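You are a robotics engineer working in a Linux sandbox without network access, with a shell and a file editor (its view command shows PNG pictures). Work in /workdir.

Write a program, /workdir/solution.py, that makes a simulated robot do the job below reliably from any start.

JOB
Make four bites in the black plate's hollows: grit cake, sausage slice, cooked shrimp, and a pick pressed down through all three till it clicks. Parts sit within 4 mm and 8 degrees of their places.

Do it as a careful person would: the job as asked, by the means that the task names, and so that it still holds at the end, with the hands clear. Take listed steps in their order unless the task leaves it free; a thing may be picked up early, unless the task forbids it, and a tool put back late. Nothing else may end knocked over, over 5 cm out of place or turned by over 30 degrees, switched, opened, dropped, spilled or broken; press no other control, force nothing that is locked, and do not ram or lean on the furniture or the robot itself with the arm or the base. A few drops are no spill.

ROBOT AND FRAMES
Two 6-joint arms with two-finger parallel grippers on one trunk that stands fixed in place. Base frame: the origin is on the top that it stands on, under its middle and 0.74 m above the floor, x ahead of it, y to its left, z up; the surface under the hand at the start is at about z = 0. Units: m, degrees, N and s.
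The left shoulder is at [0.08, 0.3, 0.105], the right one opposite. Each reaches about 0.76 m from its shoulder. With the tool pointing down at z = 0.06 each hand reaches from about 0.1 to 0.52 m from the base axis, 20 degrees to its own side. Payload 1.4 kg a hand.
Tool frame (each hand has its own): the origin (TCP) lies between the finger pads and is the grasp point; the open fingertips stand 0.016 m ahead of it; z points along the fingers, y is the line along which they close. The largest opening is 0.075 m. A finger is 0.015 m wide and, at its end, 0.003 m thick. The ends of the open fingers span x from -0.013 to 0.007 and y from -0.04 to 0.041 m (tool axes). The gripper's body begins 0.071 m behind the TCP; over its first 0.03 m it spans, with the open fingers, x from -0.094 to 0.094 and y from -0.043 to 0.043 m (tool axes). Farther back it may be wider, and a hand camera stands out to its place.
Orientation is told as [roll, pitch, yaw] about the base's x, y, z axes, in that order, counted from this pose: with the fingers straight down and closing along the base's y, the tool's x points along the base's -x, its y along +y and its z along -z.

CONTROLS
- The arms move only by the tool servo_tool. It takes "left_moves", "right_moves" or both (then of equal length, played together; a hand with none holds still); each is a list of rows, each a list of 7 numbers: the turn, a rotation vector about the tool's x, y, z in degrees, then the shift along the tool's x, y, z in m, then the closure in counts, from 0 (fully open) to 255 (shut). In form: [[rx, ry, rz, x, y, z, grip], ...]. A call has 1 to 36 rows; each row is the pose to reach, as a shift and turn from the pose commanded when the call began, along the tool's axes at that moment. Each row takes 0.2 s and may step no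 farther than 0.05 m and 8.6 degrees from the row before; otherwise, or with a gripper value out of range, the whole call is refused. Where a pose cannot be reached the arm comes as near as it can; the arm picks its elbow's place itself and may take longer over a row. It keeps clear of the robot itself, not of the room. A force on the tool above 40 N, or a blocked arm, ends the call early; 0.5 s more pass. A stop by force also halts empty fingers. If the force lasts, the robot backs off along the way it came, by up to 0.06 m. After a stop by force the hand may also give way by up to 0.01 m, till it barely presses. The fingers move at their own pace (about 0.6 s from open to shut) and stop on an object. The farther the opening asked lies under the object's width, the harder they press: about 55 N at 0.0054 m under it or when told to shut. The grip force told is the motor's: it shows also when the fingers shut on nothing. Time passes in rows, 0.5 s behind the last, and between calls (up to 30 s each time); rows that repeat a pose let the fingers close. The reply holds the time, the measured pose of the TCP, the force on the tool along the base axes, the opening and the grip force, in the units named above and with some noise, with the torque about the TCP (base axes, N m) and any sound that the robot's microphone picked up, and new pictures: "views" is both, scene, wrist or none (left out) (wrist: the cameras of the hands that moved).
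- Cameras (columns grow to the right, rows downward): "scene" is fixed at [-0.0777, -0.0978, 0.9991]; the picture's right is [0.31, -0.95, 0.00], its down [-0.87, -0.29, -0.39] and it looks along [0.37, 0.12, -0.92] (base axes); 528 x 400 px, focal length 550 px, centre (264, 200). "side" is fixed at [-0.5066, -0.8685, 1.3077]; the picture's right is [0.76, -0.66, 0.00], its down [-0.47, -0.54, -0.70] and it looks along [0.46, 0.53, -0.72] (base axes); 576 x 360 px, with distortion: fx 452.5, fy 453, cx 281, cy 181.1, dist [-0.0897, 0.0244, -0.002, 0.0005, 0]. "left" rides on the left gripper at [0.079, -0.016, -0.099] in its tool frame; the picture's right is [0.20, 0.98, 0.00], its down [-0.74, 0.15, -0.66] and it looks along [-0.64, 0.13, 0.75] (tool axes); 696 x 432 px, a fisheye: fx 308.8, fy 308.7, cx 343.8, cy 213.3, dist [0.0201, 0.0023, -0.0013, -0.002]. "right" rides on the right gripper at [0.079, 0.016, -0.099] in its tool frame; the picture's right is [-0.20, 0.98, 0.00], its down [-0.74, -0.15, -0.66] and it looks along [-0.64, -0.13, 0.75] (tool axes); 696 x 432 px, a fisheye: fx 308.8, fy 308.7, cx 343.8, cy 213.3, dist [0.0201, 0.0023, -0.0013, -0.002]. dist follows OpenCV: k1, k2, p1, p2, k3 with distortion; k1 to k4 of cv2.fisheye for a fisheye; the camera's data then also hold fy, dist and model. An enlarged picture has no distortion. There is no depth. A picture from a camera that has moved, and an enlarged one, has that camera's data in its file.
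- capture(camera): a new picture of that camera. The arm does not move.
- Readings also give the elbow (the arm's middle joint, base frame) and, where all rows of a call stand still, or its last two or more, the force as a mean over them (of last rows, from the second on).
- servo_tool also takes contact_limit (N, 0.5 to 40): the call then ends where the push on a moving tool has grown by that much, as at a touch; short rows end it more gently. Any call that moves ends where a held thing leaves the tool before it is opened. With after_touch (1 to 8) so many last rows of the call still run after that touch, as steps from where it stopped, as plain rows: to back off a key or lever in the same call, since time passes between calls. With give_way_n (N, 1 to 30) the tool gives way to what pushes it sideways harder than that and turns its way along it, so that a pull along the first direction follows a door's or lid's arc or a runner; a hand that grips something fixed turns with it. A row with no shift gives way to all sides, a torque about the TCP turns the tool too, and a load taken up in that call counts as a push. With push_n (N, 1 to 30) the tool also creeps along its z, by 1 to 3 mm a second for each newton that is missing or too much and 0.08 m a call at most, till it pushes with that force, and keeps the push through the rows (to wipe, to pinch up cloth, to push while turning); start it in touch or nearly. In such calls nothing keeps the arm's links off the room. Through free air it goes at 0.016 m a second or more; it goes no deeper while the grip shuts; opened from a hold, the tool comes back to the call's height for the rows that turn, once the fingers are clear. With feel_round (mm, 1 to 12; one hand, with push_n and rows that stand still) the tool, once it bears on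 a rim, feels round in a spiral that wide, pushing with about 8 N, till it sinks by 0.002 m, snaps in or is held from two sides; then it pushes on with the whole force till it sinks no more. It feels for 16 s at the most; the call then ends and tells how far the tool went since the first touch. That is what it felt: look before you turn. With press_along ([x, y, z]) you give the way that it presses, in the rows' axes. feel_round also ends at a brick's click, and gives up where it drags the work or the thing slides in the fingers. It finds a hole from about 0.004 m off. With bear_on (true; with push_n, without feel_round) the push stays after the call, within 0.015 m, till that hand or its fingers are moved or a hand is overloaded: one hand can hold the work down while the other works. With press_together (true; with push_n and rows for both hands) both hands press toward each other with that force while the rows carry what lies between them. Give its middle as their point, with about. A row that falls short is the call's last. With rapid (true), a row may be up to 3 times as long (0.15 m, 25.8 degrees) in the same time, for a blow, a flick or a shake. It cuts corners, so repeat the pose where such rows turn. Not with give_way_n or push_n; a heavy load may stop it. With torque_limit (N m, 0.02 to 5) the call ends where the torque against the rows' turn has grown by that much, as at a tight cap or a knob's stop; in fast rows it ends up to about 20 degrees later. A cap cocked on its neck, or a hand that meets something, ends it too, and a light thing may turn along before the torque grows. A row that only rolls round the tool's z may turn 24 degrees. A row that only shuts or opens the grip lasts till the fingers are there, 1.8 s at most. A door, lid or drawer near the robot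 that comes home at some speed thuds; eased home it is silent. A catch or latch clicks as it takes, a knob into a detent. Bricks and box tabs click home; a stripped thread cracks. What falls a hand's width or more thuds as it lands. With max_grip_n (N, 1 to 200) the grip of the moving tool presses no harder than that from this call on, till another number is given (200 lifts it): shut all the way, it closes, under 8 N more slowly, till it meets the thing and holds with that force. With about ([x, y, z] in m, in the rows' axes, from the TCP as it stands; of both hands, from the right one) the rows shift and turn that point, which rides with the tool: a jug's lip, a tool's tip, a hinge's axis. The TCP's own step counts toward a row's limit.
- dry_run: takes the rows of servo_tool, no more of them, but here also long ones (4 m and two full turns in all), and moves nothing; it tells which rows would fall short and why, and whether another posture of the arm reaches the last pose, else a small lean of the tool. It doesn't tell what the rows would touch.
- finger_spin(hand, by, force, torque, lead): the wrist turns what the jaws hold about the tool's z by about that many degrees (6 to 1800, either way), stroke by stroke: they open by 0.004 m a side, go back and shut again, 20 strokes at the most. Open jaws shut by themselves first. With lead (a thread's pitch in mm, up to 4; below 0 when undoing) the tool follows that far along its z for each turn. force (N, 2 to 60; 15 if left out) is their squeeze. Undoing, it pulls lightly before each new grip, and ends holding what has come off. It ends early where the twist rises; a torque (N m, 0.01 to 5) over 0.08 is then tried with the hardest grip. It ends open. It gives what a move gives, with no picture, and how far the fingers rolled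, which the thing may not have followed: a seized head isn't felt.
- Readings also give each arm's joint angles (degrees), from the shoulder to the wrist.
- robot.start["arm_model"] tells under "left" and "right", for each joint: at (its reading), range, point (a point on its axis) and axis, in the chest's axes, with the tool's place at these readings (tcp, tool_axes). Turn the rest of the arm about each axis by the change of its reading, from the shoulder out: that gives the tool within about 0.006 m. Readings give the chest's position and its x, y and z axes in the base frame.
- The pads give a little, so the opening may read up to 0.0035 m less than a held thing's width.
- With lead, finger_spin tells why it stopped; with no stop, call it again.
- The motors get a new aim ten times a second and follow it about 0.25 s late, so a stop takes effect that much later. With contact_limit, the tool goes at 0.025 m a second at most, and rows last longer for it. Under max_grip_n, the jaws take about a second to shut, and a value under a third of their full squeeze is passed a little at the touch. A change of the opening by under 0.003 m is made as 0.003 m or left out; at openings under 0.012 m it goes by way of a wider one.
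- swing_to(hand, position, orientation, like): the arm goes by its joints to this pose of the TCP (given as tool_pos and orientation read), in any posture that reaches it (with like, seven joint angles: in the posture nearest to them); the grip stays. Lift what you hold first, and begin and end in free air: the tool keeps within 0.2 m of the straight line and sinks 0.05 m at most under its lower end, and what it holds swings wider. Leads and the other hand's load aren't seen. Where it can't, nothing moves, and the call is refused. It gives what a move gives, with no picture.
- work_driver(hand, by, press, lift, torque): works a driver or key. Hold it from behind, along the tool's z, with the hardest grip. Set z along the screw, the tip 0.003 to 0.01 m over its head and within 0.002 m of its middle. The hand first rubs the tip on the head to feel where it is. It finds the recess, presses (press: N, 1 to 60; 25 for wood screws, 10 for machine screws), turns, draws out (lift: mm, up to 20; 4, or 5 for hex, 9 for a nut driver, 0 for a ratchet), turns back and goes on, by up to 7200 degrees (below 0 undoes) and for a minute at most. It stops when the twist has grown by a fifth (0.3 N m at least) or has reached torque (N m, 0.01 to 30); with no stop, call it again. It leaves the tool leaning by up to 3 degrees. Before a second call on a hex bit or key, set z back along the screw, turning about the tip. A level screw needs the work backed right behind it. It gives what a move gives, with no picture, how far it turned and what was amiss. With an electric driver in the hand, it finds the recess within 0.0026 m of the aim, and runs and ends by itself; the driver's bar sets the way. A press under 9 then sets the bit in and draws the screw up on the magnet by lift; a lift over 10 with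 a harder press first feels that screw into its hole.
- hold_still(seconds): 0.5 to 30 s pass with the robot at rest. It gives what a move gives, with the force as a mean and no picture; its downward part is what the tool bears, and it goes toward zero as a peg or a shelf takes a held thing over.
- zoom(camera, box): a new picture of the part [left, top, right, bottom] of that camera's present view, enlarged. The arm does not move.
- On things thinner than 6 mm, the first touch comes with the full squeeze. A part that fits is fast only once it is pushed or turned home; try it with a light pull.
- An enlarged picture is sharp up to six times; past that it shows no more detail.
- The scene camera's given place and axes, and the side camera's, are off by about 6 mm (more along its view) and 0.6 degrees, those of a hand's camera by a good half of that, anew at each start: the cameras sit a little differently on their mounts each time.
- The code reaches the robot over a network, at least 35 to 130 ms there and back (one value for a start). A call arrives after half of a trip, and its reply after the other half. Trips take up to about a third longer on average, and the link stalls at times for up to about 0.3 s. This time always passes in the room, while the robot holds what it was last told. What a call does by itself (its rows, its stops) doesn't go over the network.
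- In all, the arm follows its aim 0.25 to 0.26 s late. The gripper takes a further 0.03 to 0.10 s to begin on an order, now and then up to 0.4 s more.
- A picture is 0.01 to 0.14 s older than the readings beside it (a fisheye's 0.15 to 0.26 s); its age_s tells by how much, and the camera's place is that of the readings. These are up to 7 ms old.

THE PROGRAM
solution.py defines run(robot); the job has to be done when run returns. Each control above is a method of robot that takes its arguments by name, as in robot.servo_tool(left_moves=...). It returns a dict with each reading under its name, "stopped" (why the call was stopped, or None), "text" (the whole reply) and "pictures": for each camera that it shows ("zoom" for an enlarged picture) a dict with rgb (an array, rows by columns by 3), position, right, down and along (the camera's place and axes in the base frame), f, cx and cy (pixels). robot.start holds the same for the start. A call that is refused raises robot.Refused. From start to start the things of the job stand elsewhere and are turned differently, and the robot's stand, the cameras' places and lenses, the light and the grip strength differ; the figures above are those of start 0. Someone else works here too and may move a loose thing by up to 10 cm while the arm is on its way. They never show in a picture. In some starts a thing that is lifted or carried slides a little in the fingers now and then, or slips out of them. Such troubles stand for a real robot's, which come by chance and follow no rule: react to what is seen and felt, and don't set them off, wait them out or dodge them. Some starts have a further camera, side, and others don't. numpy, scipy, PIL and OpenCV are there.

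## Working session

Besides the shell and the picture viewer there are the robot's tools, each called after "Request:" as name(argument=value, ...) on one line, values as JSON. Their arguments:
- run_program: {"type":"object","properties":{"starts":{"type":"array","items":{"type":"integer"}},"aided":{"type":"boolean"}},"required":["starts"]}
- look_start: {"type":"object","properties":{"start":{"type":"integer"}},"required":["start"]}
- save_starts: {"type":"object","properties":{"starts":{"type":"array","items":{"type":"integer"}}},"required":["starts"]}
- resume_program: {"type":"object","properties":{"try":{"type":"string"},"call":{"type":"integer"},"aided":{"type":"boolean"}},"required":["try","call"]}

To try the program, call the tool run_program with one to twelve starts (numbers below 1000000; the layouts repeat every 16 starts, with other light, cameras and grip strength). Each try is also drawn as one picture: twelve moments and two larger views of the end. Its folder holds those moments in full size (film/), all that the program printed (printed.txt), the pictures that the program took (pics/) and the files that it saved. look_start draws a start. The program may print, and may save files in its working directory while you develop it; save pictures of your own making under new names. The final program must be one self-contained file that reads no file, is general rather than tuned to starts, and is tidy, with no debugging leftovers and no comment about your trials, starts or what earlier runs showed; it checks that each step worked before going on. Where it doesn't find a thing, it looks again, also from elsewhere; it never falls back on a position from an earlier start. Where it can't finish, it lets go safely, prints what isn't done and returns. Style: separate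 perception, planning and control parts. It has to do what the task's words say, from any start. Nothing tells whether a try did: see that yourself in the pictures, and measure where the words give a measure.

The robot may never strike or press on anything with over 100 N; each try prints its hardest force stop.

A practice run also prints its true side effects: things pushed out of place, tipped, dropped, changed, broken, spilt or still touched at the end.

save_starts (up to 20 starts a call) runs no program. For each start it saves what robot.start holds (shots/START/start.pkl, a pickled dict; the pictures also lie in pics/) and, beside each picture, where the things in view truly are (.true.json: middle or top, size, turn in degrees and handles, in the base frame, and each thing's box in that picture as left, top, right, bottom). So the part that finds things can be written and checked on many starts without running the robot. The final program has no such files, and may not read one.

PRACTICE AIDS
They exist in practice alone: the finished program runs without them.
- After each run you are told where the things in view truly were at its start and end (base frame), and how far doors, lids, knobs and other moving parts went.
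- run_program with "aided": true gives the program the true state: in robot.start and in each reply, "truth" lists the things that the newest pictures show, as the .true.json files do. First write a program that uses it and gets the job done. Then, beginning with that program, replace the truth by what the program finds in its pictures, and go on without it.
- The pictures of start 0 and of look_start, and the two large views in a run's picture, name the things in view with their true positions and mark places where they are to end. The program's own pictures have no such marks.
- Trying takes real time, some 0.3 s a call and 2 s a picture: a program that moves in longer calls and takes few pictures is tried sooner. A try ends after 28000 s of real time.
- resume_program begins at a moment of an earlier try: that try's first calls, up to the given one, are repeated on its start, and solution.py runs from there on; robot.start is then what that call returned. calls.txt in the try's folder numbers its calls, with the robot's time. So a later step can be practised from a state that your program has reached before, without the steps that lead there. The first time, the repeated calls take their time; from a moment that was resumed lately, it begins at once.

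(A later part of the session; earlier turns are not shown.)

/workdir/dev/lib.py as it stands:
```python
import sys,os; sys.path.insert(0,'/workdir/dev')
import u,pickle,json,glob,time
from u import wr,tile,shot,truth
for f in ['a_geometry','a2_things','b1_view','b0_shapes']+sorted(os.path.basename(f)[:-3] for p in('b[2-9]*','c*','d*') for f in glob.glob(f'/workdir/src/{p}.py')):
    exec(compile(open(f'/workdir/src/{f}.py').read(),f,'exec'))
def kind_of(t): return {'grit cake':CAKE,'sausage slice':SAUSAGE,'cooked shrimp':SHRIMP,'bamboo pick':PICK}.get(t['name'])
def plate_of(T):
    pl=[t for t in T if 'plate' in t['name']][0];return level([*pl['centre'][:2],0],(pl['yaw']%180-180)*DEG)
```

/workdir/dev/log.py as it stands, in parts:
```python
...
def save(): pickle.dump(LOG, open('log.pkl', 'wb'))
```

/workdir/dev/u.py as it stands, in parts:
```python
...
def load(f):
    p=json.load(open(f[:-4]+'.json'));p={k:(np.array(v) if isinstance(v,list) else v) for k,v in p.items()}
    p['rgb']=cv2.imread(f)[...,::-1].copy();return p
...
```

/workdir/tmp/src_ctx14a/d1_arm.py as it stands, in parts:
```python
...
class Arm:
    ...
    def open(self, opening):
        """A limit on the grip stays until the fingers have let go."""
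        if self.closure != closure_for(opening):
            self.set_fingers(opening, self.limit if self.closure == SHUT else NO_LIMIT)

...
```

```bash
cd /workdir && grep -v "measure\|aim-read\|angles" runs/060_start10/trace.txt | tail -60; sed -n 150,212p runs/060_start10/calls.txt | cut -c1-200
```

```text
80 118   settle [0.1 1.5 0.0 0.1 0.0 -0.2] calls 1
83 124   settle [-0.1 0.2 0.1 0.0 -0.1 -0.1] calls 3
85 129   shut 0.0442 4.6 N asked 0.0000 
87 131   held grit d(tool) [0.2 0.0 1.3 -0.0 0.0 0.0] sup 0.91 tilt 0.5 grip 5.1 vs true [-1.1 0.6 0.1] tilt 1
90 134   held grit d(tool) [-0.2 0.0 0.3 -0.0 0.0 0.0] sup 0.91 tilt 0.1 grip 4.8 vs true [0.2 0.6 -1.2] tilt 0
90 134   plate d [0.4 0.0 0.0 0.0 0.0 0.0] sup 0.90
94 143   settle [0.1 -0.5 -0.4 -0.2 0.1 0.1] calls 4
95 145   settle [-0.6 -0.5 -2.0 -0.3 0.5 -0.2] calls 1
96 147   settle [0.0 0.5 -0.7 0.1 0.3 0.1] calls 1
100 151   plate d [-0.2 0.1 0.0 0.0 0.0 0.0] sup 0.89
100 151 PLACED grit cake 3 [0.3 0.5 7.0] 
100 151 MOVE grit cake left [0.191 0.189 -0.000] -> 2 cost 0.1 lean -7
107 166 LEFT LOOSE grit cake 2 [-134.0 -105.6 0.3] 
109 169   settle [0.5 -0.4 -0.4 0.2 -0.3 -0.1] calls 1
111 173   settle [0.3 -0.1 0.7 0.0 -0.2 -0.1] calls 2
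113 177   shut 0.0444 4.9 N asked 0.0000 
115 179   held grit d(tool) [0.0 -0.1 1.1 0.0 0.0 -0.0] sup 0.91 tilt 0.4 grip 4.9 vs true [-0.6 0.5 -1.3] tilt 0
118 182   held grit d(tool) [-0.2 -0.0 0.1 0.0 0.0 -0.0] sup 0.91 tilt 0.2 grip 5.1 vs true [0.6 0.2 -1.0] tilt 0
118 182   plate d [0.4 -0.8 0.4 0.0 -0.0 -0.1] sup 0.89
123 193   settle [-0.2 -0.4 1.0 0.3 -0.1 -0.2] calls 5
124 195   settle [-0.2 -0.3 -1.1 0.3 0.3 -0.0] calls 1
128 199   plate d [0.1 0.2 0.1 0.0 -0.0 0.1] sup 0.89
128 199 PLACED grit cake 2 [-0.3 0.7 7.0] 
128 199 MOVE grit cake left [0.289 0.353 -0.000] -> 1 cost 0.1 lean -7
132 205 LEFT LOOSE grit cake 1 [-221.8 -10.6 -1.0] 
134 207   settle [-0.6 -1.3 -0.1 -0.4 -0.1 -0.0] calls 1
135 209   settle [-0.4 0.9 0.7 -0.1 -0.1 0.1] calls 1
137 213   shut 0.0452 4.0 N asked 0.0000 
139 215   held grit d(tool) [-0.1 0.0 0.0 0.0 0.0 -0.0] sup 0.91 tilt 0.3 grip 3.9 vs true [-0.4 1.4 -1.2] tilt 0
142 218   held grit d(tool) [-0.1 -0.0 0.4 0.0 0.0 -0.0] sup 0.91 tilt 0.2 grip 3.4 vs true [-0.1 -0.3 -0.9] tilt 0
142 218   plate d [0.3 0.2 0.0 0.0 -0.0 -0.1] sup 0.90
144 222   settle [0.1 0.0 0.7 0.1 -0.1 -0.1] calls 2
145 224   settle [-0.4 0.5 0.0 -0.2 0.1 0.1] calls 1
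149 229   plate d [-0.0 0.1 -0.1 0.0 -0.0 0.1] sup 0.90
149 229 PLACED grit cake 1 [0.3 0.8 7.0] 
149 229 MOVE grit cake left [0.590 0.372 -0.000] -> 0 cost 1.8 lean -40
153 235 LEFT LOOSE grit cake 0 [-161.4 283.6 4.5] 
155 238   settle [1.5 0.2 -0.0 -0.1 -0.4 -0.1] calls 1
156 240   settle [-1.0 -0.4 -5.1 -0.1 0.4 -0.0] calls 1
156 240 SETBACK the fingers did not get round a grit cake
176 248 survey plate [0.297 0.092 -0.000] -90.7 card [0.527 0.091 0.000] [1, 4, 4, 4] spots 12
176 248   bites [0, 1, 1, 1] strays []
176 248 MOVE grit cake left [0.590 0.372 -0.000] -> 0 cost 2.6 lean -44
180 261 LEFT LOOSE grit cake 0 [-166.7 293.2 -0.4] 
183 266   settle [-0.2 0.6 -1.9 -0.3 0.2 -0.0] calls 2
185 270   settle [0.2 -0.0 0.7 0.1 -0.0 0.1] calls 2
187 273   shut 0.0461 3.5 N asked 0.0000 
189 275   held grit d(tool) [-0.1 0.3 -0.2 0.0 -0.0 -0.0] sup 0.45 tilt 0.9 grip 4.2 vs true [4.9 -1.9 2.2] tilt 1
192 281   held grit d(tool) [-1.6 0.1 -1.7 -0.0 -0.0 0.0] sup 0.66 tilt 0.1 grip 3.8 vs true [-0.2 3.5 0.3] tilt 0
192 281   plate d [0.1 -0.0 0.3 0.0 0.0 -0.3] sup 0.71
198 294   settle [0.0 0.2 -0.8 -0.3 -0.1 0.2] calls 6
199 296   settle [-0.7 0.3 0.6 -0.0 -0.2 0.1] calls 1
203 306   plate d [7.9 1.5 1.0 0.0 -0.0 -0.0] sup 0.13
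203 306 SETBACK the plate is not where it was
207 313 SETBACK the recipe card is not to be seen
208 313 SETBACK the recipe card is not to be seen
209 313 SETBACK the recipe card is not to be seen
210 313 SETBACK the recipe card is not to be seen
211 313 SETBACK the recipe card is not to be seen
212 313 SETBACK the recipe card is not to be seen
150 230.7 s servo_tool
151 231.0 s dry_run
152 234.8 s servo_tool
153 234.9 s zoom
154 235.1 s dry_run
155 237.6 s servo_tool
156 239.6 s servo_tool
157 241.2 s servo_tool
158 241.6 s dry_run
159 247.8 s servo_tool
160 247.9 s capture
161 250.5 s zoom
162 250.7 s zoom
163 250.8 s zoom
164 251.0 s zoom
165 251.1 s zoom
166 251.3 s zoom
167 251.4 s zoom
168 251.5 s zoom
169 251.7 s zoom
170 251.8 s zoom
171 252.0 s zoom
172 252.2 s zoom
173 252.4 s zoom
174 252.6 s zoom
175 252.7 s zoom
176 252.8 s zoom
177 255.3 s swing_to
178 255.4 s dry_run
179 261.2 s servo_tool
180 261.3 s zoom
181 261.5 s dry_run
182 264.1 s servo_tool
183 266.1 s servo_tool
184 268.1 s servo_tool
185 270.2 s servo_tool
186 272.2 s servo_tool
187 273.3 s hold_still
188 275.4 s servo_tool
189 275.6 s zoom
190 276.0 s dry_run
191 281.2 s servo_tool
192 281.3 s zoom
193 283.8 s servo_tool
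194 285.9 s servo_tool
195 287.9 s servo_tool
196 289.9 s servo_tool
197 291.9 s servo_tool
198 294.0 s servo_tool
199 296.0 s servo_tool
200 302.1 s servo_tool
201 304.1 s servo_tool
202 305.5 s servo_tool
203 305.6 s zoom
204 307.1 s servo_tool
205 307.5 s dry_run
206 312.7 s servo_tool
207 312.8 s capture
208 313.9 s capture
209 315.2 s capture
210 316.3 s capture
211 317.6 s capture
212 318.8 s capture
```

View /workdir/runs/060_start10/film.png

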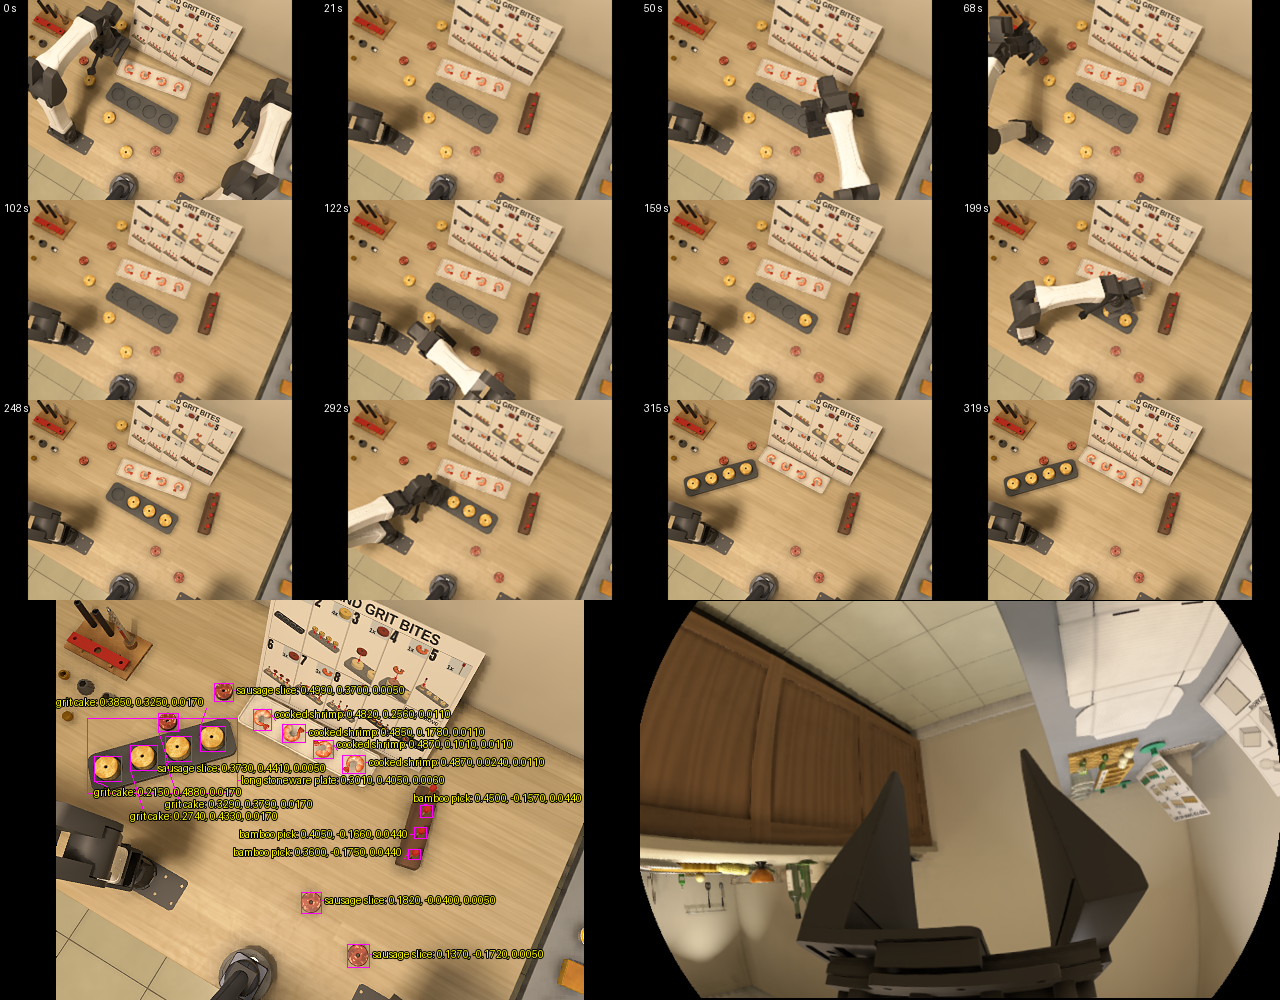

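```bash
cd /workdir && cat dev/log.py; python - <<'E'
import pickle,numpy as np
L=pickle.load(open('runs/060_start10/log.pkl','rb'))
print(set(e.get('tag') for e in L))
for e in L:
    if 186<=e.get('n',0)<=207 and 'tag' not in e or (e.get('tag')=='call' and 186<=e['n']<=207):
        print({k:(v if k not in('truth','args') else '...') for k,v in e.items()}.keys());break
E
ls runs/060_start10/pics | tail -12; ls runs/060_start10/film
```

```text
# ---- dev
import pickle, time, os, traceback
np.set_printoptions(suppress=True, linewidth=200, precision=3)
LOG = []
class Spy:
    def __init__(s, robot):
        s.r = robot; s.start = robot.start; s.Refused = robot.Refused; s.clock = 0; s.truth = robot.start.get('truth'); s.n = 0; s.last = robot.start
    def __getattr__(s, name):
        f = getattr(s.r, name)
        def call(**k):
            r = f(**k); s.n += 1; s.clock = r.get('clock', s.clock); s.last = r
            if r.get('truth'): s.truth = r['truth']
            x = [x for x in r['text'].split('\n') if not x.startswith(('left_', 'right_', 'chest', 'clock', 'taken')) and 'joints allow' not in x and 'times;' not in x and 'stops so far' not in x and not x.startswith('stopped in')]
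            if (x and x != ['heard: snap'] or r['stopped']) and name != 'dry_run': print('  !!', s.n, s.clock, name, str(x)[:150], str(r['stopped'])[:60])
            return r
        return call
def save(): pickle.dump(LOG, open('log.pkl', 'wb'))
{'held', 'start', 'cal', 'part', 'plate'}
238_scene.json
238_scene.png
239_scene.json
239_scene.png
240_scene.json
240_scene.png
241_scene.json
241_scene.png
242_scene.json
242_scene.png
243_scene.json
243_scene.png
00_0s.png
01_21s.png
02_50s.png
03_68s.png
04_102s.png
05_122s.png
06_159s.png
07_199s.png
08_248s.png
09_292s.png
10_315s.png
11_319s.png
```

```bash
cd /workdir && ls runs/060_start10/pics | grep png | tail -16; cat dev/show.py; python - <<'E'
from PIL import Image
import glob
fs=sorted(glob.glob('runs/060_start10/pics/*zoom*.png'))[-4:]
print(fs)
ims=[Image.open(f).convert('RGB').resize((600,600)) for f in fs]
W=Image.new('RGB',(1200,1200))
for i,m in enumerate(ims): W.paste(m,((i%2)*600,(i//2)*600))
W.save('tmp/a.png')
E
```

```text
198_zoom.png
199_zoom.png
200_zoom.png
201_zoom.png
202_zoom.png
203_zoom.png
208_zoom.png
218_zoom.png
221_zoom.png
233_zoom.png
238_scene.png
239_scene.png
240_scene.png
241_scene.png
242_scene.png
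243_scene.png
import sys; sys.path.insert(0,"/workdir/dev")
from lib import *
KN={k.name:k for k in KINDS}
def pic_at(run,n):
    fs=sorted(glob.glob(f'{run}/pics/*_zoom.png'),key=lambda f:int(os.path.basename(f).split('_')[0]))
    k=sum(1 for c in open(run+'/calls.txt').read().split('\n') if c.endswith('zoom') and int(c.split()[0])<=n)
    return u.load(fs[k-1])
def view_of(run,l):
    p=pic_at(run,l['n']);v=View(p,l['pose']);v.hidden=np.unpackbits(l['hidden'])[:v.hidden.size].reshape(v.hidden.shape);v.colours=np.where(v.hidden[...,None],np.nan,v.colours);return v
def shape_of(l): return PLATE_SHAPE if l['tag']=='plate' else (HELD_SHAPES if l['tag']=='held' else SHAPES)[KN[l['kind']]]
def draw(v,shape,poses,size=460,crop=True,Z=2):
    im=np.uint8(np.clip(v.rgb*np.where(v.hidden[...,None],0.6,1.15),0,255));im=cv2.resize(im,None,fx=Z,fy=Z,interpolation=cv2.INTER_CUBIC);A=[]
    for pose,c in zip(poses,[(0,90,255),(0,255,0),(255,0,255)]):
        px=(v.project(apply(pose,shape.edges(v,pose)[0]))+0.5)*Z;A.append(px)
        for q in px: cv2.circle(im,np.int32(q).tolist(),2,c,-1)
    if crop:
        A=np.vstack(A);m=(A.min(0)+A.max(0))/2;h=np.ptp(A,axis=0).max()*0.65+10
        im=cv2.warpAffine(im,np.array([[1,0,h-m[0]],[0,1,h-m[1]]]),(int(2*h),int(2*h)))
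    return cv2.resize(im,(size,size),interpolation=cv2.INTER_AREA)
if __name__=='__main__':
    run=glob.glob(f'/workdir/runs/{sys.argv[1]}*')[0];L=pickle.load(open(run+'/log.pkl','rb'));ims=[]
    for n in map(int,sys.argv[2:]):
        for l in L:
            if l['n']==n and 'result' in l:
                im=draw(view_of(run,l),shape_of(l),[l['prior'],l['result']],crop=l['tag']!='plate');cv2.putText(im,'%d %s'%(n,l['tag']),(5,20),0,0.6,(255,255,255),2);ims.append(im)
    wr('/workdir/tmp/a.png',tile(ims,3))
['runs/060_start10/pics/208_zoom.png', 'runs/060_start10/pics/218_zoom.png', 'runs/060_start10/pics/221_zoom.png', 'runs/060_start10/pics/233_zoom.png']
```

View /workdir/tmp/a.png

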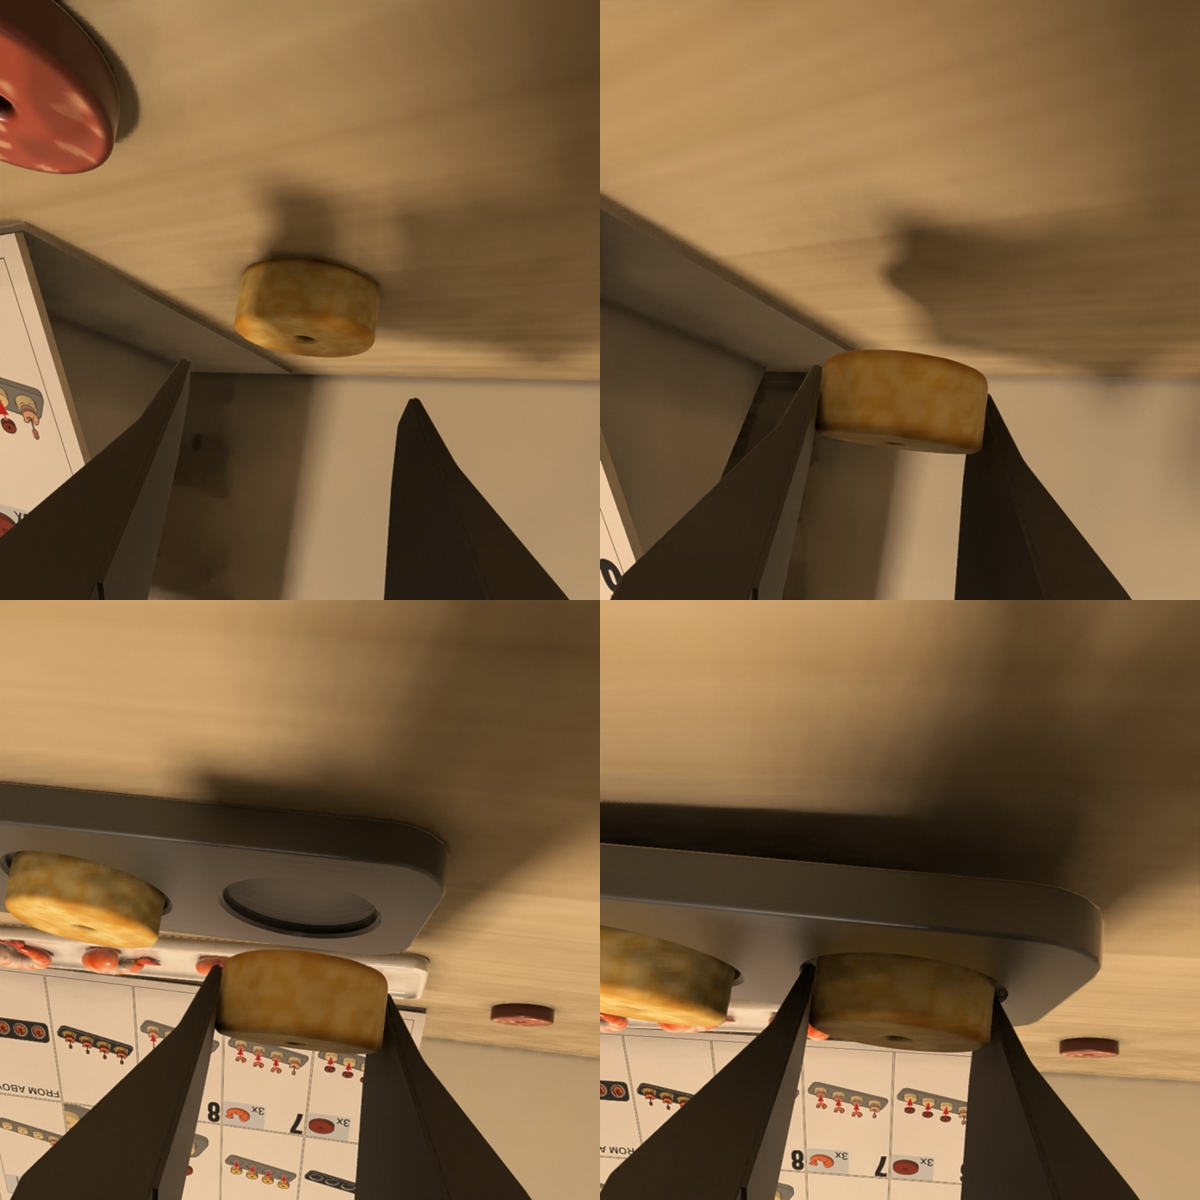

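```bash
cd /workdir && grep -n "MOVE\|PLACED\|SETBACK\|NOWAY\|BARRED\|TILTED\|bites\|press" runs/060_start36/trace.txt | cut -d: -f2- | cut -c1-170 | awk '{print}' | sed -n 1,200p | tail -130
```

```text
25 13   bites [0, 0, 0, 0] strays []
114 120 MOVE grit cake right [0.087 -0.105 -0.000] -> 3 cost 0.1 lean -7
127 143 SETBACK the right arm stopped: stopped in row 11 (right hand): the held thing left the tool; the commanded pose is now the measured one
130 144 SETBACK the grit cake has left the fingers
152 150   TILTED grit cake [0.240 -0.189 0.020] foot/top [-0.004 0.043] tilt 28
152 150   bites [0, 0, 0, 0] strays [('grit cake', '[0.261 -0.187 0.012]')]
152 150 MOVE grit cake right [0.261 -0.187 0.012] -> 2 cost 0.3 lean -7
165 182 SETBACK the fingers did not close on a grit cake
187 192   TILTED grit cake [0.216 -0.201 0.010] foot/top [0.000 0.020] tilt 180
187 192   bites [0, 0, 0, 0] strays [('grit cake', '[0.271 -0.187 0.012]')]
187 192 MOVE grit cake right [0.271 -0.187 0.012] -> 2 cost 0.5 lean -7
191 205 SETBACK a grit cake is no longer where it was
215 212   TILTED grit cake [0.216 -0.201 0.010] foot/top [0.000 0.020] tilt 180
215 212   bites [0, 0, 0, 0] strays []
230 236 MOVE grit cake right [0.225 -0.199 -0.000] -> 3 cost 0.6 lean -7
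242 261 NOWAY the grit cake sits askew in the fingers
253 282 MOVE grit cake right [0.224 -0.200 -0.001] -> 3 cost 0.9 lean -7
266 300 NOWAY the grit cake sits askew in the fingers
277 319 MOVE grit cake left [0.471 0.167 -0.000] -> 0 cost 0.0 lean -7
302 362 PLACED grit cake 0 [-1.2 1.8 7.0] 
302 362 MOVE grit cake left [0.348 0.178 -0.000] -> 1 cost 0.1 lean -15
328 402 PLACED grit cake 1 [-0.5 1.3 7.0] 
328 402 MOVE grit cake left [0.616 0.101 -0.000] -> 2 cost 1.1 lean -35
361 457 PLACED grit cake 2 [-0.4 0.9 7.0] 
361 457 MOVE grit cake right [0.224 -0.200 -0.001] -> 3 cost 1.2 lean -7
376 485 NOWAY the grit cake cannot be left as it is held
390 508 MOVE grit cake right [0.225 -0.201 -0.001] -> 3 cost 1.4 lean -15
404 525 NOWAY the grit cake sits askew in the fingers
414 538 MOVE grit cake right [0.225 -0.200 -0.001] -> 3 cost 1.8 lean -7
424 552 SETBACK the right arm stopped: stopped in row 6 (right hand): the held thing left the tool; the commanded pose is now the measured one
427 554 SETBACK the grit cake has left the fingers
454 561   TILTED grit cake [0.214 -0.204 0.010] foot/top [0.000 0.020] tilt 180
454 561   bites [1, 1, 1, 0] strays []
469 586 MOVE grit cake right [0.223 -0.202 -0.001] -> 3 cost 1.9 lean 0
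480 605 NOWAY the grit cake sits askew in the fingers
492 627 MOVE grit cake right [0.224 -0.202 -0.001] -> 3 cost 2.4 lean 0
503 641 NOWAY the grit cake sits askew in the fingers
513 659 MOVE grit cake right [0.223 -0.203 -0.001] -> 3 cost 2.6 lean -22
528 682 NOWAY the grit cake sits askew in the fingers
539 703 MOVE grit cake left [0.222 -0.203 -0.001] -> 3 cost 2.4 lean -40
558 737 NOWAY the grit cake sits askew in the fingers
575 765 MOVE grit cake right [0.224 -0.207 -0.001] -> 3 cost 2.8 lean -22
594 802 NOWAY the grit cake sits askew in the fingers
607 823 MOVE grit cake right [0.223 -0.201 -0.001] -> 3 cost 3.2 lean -29
621 843 NOWAY the grit cake sits askew in the fingers
635 867 MOVE grit cake right [0.223 -0.202 -0.001] -> 3 cost 3.4 lean -7
648 887 NOWAY the grit cake sits askew in the fingers
658 901 MOVE grit cake left [0.222 -0.202 -0.001] -> 3 cost 3.5 lean -44
684 946 PLACED grit cake 3 [0.7 0.1 6.8] 
684 946 MOVE sausage slice left [0.345 0.059 0.000] -> 0 cost 0.3 lean -7
710 984 PLACED sausage slice 0 [-0.6 2.2 27.0] 
710 984 MOVE shrimp right [0.454 -0.312 0.004] -> 0 cost 2.3 lean 0
740 1036 PLACED shrimp 0 [0.7 -0.3 37.0] 0.5
740 1036 MOVE pick right [0.420 -0.508 0.005] -> 0 cost 1.4 lean -15
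762 1075   before press [-0.0 0.2 5.9 0.0 -0.2 0.3]
765 1079   press True [-0.3 -3.2 0.2 -0.4 0.3 -0.1] calls 3
765 1079 PLACED pick 0 [-0.9 2.1 11.0] 
768 1084 MOVE sausage slice right [0.265 -0.569 -0.000] -> 3 cost 1.7 lean 10
799 1130 PLACED sausage slice 3 [1.9 -0.2 26.8] 
799 1130 MOVE sausage slice left [0.102 0.032 0.001] -> 1 cost 1.5 lean -29
829 1181 MOVE sausage slice left [0.311 -0.120 0.027] -> 1 cost 0.8 lean -15
833 1185 PLACED sausage slice 1 [0.5 0.5 27.0] 
833 1185 MOVE sausage slice right [0.626 -0.476 -0.000] -> 2 cost 7.0 lean -44
873 1250 PLACED sausage slice 2 [0.1 1.2 27.0] 
873 1250 MOVE shrimp right [0.467 -0.156 0.004] -> 1 cost 2.0 lean -7
901 1291 PLACED shrimp 1 [-0.5 0.4 37.0] -0.0
901 1291 MOVE shrimp right [0.460 -0.234 0.004] -> 2 cost 2.2 lean 10
928 1333 PLACED shrimp 2 [0.1 0.2 37.0] -0.3
928 1333 MOVE shrimp right [0.474 -0.078 0.004] -> 3 cost 3.2 lean 10
950 1365 PLACED shrimp 3 [0.2 -0.3 36.8] 0.9
950 1365 MOVE pick right [0.466 -0.517 0.005] -> 1 cost 1.8 lean -15
976 1408   before press [-0.2 0.7 5.2 0.0 0.2 -0.0]
980 1414   press True [-0.9 -0.8 0.6 0.2 -0.0 -0.1] calls 4
980 1414 PLACED pick 1 [-0.0 0.8 11.0] 
983 1418 MOVE pick right [0.375 -0.499 0.005] -> 3 cost 2.2 lean -7
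1010 1465 NOWAY the pick did not go home
1021 1485 NOWAY the pick did not go home
1034 1512 NOWAY the pick did not go home
1048 1537 NOWAY the pick did not go home
1062 1561 MOVE pick right [0.330 -0.490 0.005] -> 3 cost 3.0 lean 10
1087 1602 NOWAY the pick did not go home
1096 1617 NOWAY the pick did not go home
1106 1638 NOWAY the pick did not go home
1132 1674   TILTED grit cake [0.303 -0.278 0.017] foot/top [0.007 0.027] tilt 180
1132 1674   TILTED bamboo pick [0.323 -0.494 0.044] foot/top [0.004 0.083] tilt 8
1132 1674   TILTED bamboo pick [0.368 -0.500 0.044] foot/top [0.004 0.084] tilt 8
1132 1674   bites [4, 4, 3, 3] strays []
1132 1674 MOVE pick right [0.336 -0.492 0.005] -> 3 cost 3.4 lean -35
1153 1710 NOWAY the pick did not go home
1166 1734 NOWAY the pick did not go home
1177 1756 NOWAY the pick did not go home
1189 1778 NOWAY the pick did not go home
1202 1799 MOVE pick right [0.323 -0.482 0.005] -> 2 cost 4.1 lean 0
1222 1833   before press [0.5 0.2 5.2 0.2 -0.0 -0.1]
1227 1841   press True [-2.5 -0.7 -1.1 -0.1 0.5 0.1] calls 5
1227 1841 PLACED pick 2 [-0.4 1.3 11.0] 
1230 1846 MOVE pick right [0.381 -0.497 0.005] -> 3 cost 4.3 lean -7
1254 1885 NOWAY the pick did not go home
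1266 1910 NOWAY the pick did not go home
1278 1934 NOWAY the pick did not go home
1287 1950 NOWAY the pick did not go home
1302 1974 MOVE pick right [0.371 -0.496 0.006] -> 3 cost 5.2 lean -29
1330 2024 NOWAY the pick did not go home
1340 2044 NOWAY the pick did not go home
1349 2059 NOWAY the pick did not go home
1358 2077 NOWAY the pick did not go home
1372 2099 MOVE pick right [0.369 -0.493 0.005] -> 3 cost 5.7 lean 20
1399 2146 NOWAY the pick did not go home
1410 2170 NOWAY the pick did not go home
1422 2196 NOWAY the pick did not go home
1431 2216 NOWAY the pick did not go home
1441 2239 NOWAY the pick did not go home
1461 2281 NOWAY the pick did not go home
1473 2302 NOWAY the pick did not go home
1487 2331 NOWAY the pick did not go home
1505 2370 NOWAY the pick did not go home
1520 2397 NOWAY the pick did not go home
1529 2416 NOWAY the pick did not go home
1545 2446 SETBACK a pick is no longer where it was
1558 2453   TILTED grit cake [0.303 -0.278 0.017] foot/top [0.007 0.027] tilt 180
1558 2453   TILTED bamboo pick [0.378 -0.462 0.028] foot/top [0.008 0.047] tilt 73
1558 2453   bites [4, 4, 4, 3] strays []
1668 2561 MOVE pick right [0.367 -0.467 0.005] -> 3 cost 7.2 lean -35
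1675 2577 SETBACK a pick is no longer where it was
1688 2582   TILTED grit cake [0.303 -0.278 0.017] foot/top [0.007 0.027] tilt 180
1688 2582   TILTED bamboo pick [0.378 -0.462 0.028] foot/top [0.008 0.047] tilt 73
1688 2582   bites [4, 4, 4, 3] strays []
1799 2690 MOVE pick right [0.367 -0.467 0.005] -> 3 cost 7.5 lean -35
1805 2707 SETBACK a pick is no longer where it was
```

View /workdir/runs/060_start36/film.png

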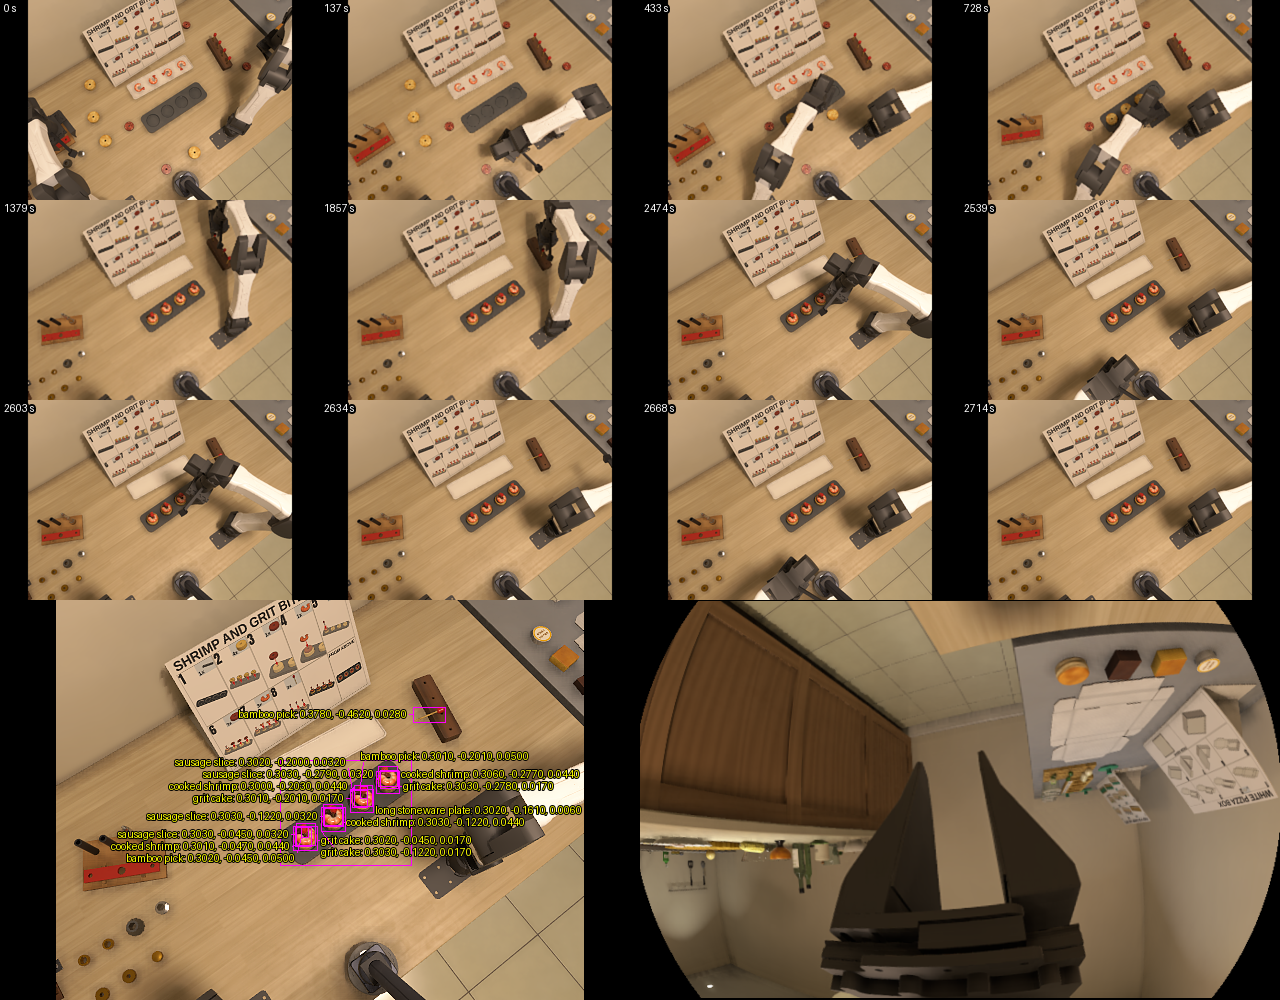

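```bash
cd /workdir && awk '$1>=114 && $1<=243' runs/060_start36/trace.txt | grep -v "aim-read\|angles" | grep -v "measure \(saus\|shri\|pick\)" | cut -c1-190; python dev/show.py 060_start36 125 130 152 156 157 158 159 160 161 191 234 242
```

```text
114 120 MOVE grit cake right [0.087 -0.105 -0.000] -> 3 cost 0.1 lean -7
118 129   measure grit [0.088 -0.104 0.000] d [0.6 0.9 0.3 -0.0] sup 0.92 cand 0.91 vs true [0.2 -0.5 0.1] tilt 0
118 129 LEFT LOOSE grit cake 3 [-167.0 -215.4 0.1] 
120 131   settle [-0.2 1.4 0.5 0.1 0.1 -0.2] calls 1
121 133   settle [-0.1 0.9 -0.2 0.3 0.2 0.1] calls 1
123 136   shut 0.0475 2.8 N asked 0.0000 
125 138   held grit d(tool) [0.1 0.3 1.2 0.0 0.0 -0.0] sup 0.91 tilt 0.2 grip 2.8 vs true [0.6 -0.7 -1.0] tilt 0
127 143 SETBACK the right arm stopped: stopped in row 11 (right hand): the held thing left the tool; the commanded pose is now the measured one
127 143   get clear holding grit cake opening 0.0211 tool [0.290 -0.241 0.077]
128 144   take aim [0.1 -0.2 -0.0 0.1 0.0 -0.1]
130 144   held grit d(tool) [0.0 0.0 0.0 0.0 0.0 0.0] sup 0.00 tilt 0.6 grip 0.2 vs true [52.9 43.9 61.3] tilt 28
130 144 SETBACK the grit cake has left the fingers
134 150   measure grit [0.348 0.178 -0.000] d [2.5 0.6 -0.1 0.0] sup 0.90 cand 1.00 vs true [-1.1 -2.8 -0.1] tilt 0
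135 150   measure grit [0.250 -0.190 0.000] d [2.0 -2.2 0.0 -0.0] sup 0.74 cand 1.00 vs true [2.8 1.7 4.0] tilt 28
135 150   measure grit [0.252 -0.187 0.011] d [-4.1 0.3 -0.0 0.0] sup 0.93 cand 0.74 vs true [-0.0 3.5 14.9] tilt 28
136 150   measure grit [0.471 0.167 -0.000] d [1.9 1.6 -0.1 -0.0] sup 0.88 cand 1.00 vs true [-2.0 -2.3 -0.1] tilt 0
139 150   measure grit [0.616 0.101 -0.000] d [3.5 0.6 -0.1 0.0] sup 0.92 cand 0.98 vs true [-3.4 -1.4 -0.1] tilt 0
152 150 survey plate [0.302 -0.159 0.000] -91.4 card [0.547 -0.200 0.000] [4, 4, 4, 4] spots 12
152 150   TILTED grit cake [0.240 -0.189 0.020] foot/top [-0.004 0.043] tilt 28
152 150   bites [0, 0, 0, 0] strays [('grit cake', '[0.261 -0.187 0.012]')]
152 150 MOVE grit cake right [0.261 -0.187 0.012] -> 2 cost 0.3 lean -7
157 166   plate d [0.0 0.4 0.0 -0.0 -0.0 0.0] sup 0.85
157 166   measure grit [0.253 -0.187 0.012] d [-8.2 -0.6 -0.3 -0.0] sup 0.89 cand 0.93 vs true [0.8 3.8 15.9] tilt 28
157 166 LEFT LOOSE grit cake 2 [-10.5 -39.9 12.1] 
160 171   settle [0.6 -0.1 1.0 0.3 -0.2 -0.2] calls 2
162 175   settle [-0.1 -0.5 -0.1 0.1 0.0 0.2] calls 2
164 181   shut 0.0173 5.4 N asked 0.0000 
165 182 SETBACK the fingers did not close on a grit cake
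170 192   measure grit [0.348 0.178 -0.000] d [2.5 0.6 -0.1 -0.0] sup 0.90 cand 1.00 vs true [0.2 2.1 -0.1] tilt 0
171 192   measure grit [0.471 0.167 -0.000] d [1.9 1.7 -0.1 -0.0] sup 0.88 cand 1.00 vs true [1.2 2.5 -0.1] tilt 0
173 192   measure grit [0.617 0.101 -0.000] d [3.5 0.6 -0.1 0.0] sup 0.92 cand 0.98 vs true [1.9 2.5 -0.1] tilt 0
187 192 survey plate [0.311 -0.158 0.000] -89.5 card [0.547 -0.200 0.000] [4, 4, 4, 4] spots 12
187 192   TILTED grit cake [0.216 -0.201 0.010] foot/top [0.000 0.020] tilt 180
187 192   bites [0, 0, 0, 0] strays [('grit cake', '[0.271 -0.187 0.012]')]
187 192 MOVE grit cake right [0.271 -0.187 0.012] -> 2 cost 0.5 lean -7
191 205   plate d [-0.0 -0.4 0.0 -0.0 0.0 0.0] sup 0.87
191 205   measure grit [0.253 -0.190 0.012] d [-18.0 -2.6 -0.0 -0.0] sup 0.23 cand 0.93 vs true [-9.0 28.0 12.1] tilt 180
191 205 SETBACK a grit cake is no longer where it was
196 212   measure grit [0.348 0.178 -0.000] d [1.0 0.6 -0.2 0.0] sup 0.90 cand 1.00 vs true [0.2 2.1 -0.2] tilt 0
197 212   measure grit [0.471 0.167 -0.000] d [1.9 1.6 -0.1 -0.0] sup 0.88 cand 1.00 vs true [1.2 2.5 -0.1] tilt 0
201 212   measure grit [0.616 0.101 -0.000] d [3.5 0.6 -0.0 0.0] sup 0.92 cand 0.98 vs true [1.9 2.5 -0.0] tilt 0
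215 212 survey plate [0.311 -0.158 0.000] -89.5 card [0.547 -0.200 0.000] [3, 4, 4, 4] spots 12
215 212   TILTED grit cake [0.216 -0.201 0.010] foot/top [0.000 0.020] tilt 180
215 212   bites [0, 0, 0, 0] strays []
225 229   measure grit [0.226 -0.200 0.001] d [1.4 -0.2 0.7 0.0] sup 0.62 cand 0.40 vs true [0.5 0.5 0.7] tilt 180
230 236   measure grit [0.225 -0.199 -0.000] d [2.3 -1.4 -0.3 -0.0] sup 0.76 cand 0.43 vs true [0.2 -0.1 -0.3] tilt 180
230 236 MOVE grit cake right [0.225 -0.199 -0.000] -> 3 cost 0.6 lean -7
233 247   measure grit [0.225 -0.199 0.000] d [-0.4 0.0 0.5 0.0] sup 0.71 cand 0.76 vs true [0.2 -0.5 0.2] tilt 180
233 247 LEFT LOOSE grit cake 3 [-76.8 -86.5 0.2] 
235 249   settle [-0.8 0.4 -0.3 0.1 0.1 0.3] calls 1
238 255   settle [0.2 -0.9 -0.1 -0.1 -0.1 -0.0] calls 3
240 259   shut 0.0446 9.6 N asked 0.0000 
242 261   held grit d(tool) [0.0 0.1 0.2 0.0 -0.0 -0.0] sup 0.27 tilt 0.2 grip 6.2 vs true [-0.7 -1.2 -0.1] tilt 180
242 261 NOWAY the grit cake sits askew in the fingers
```

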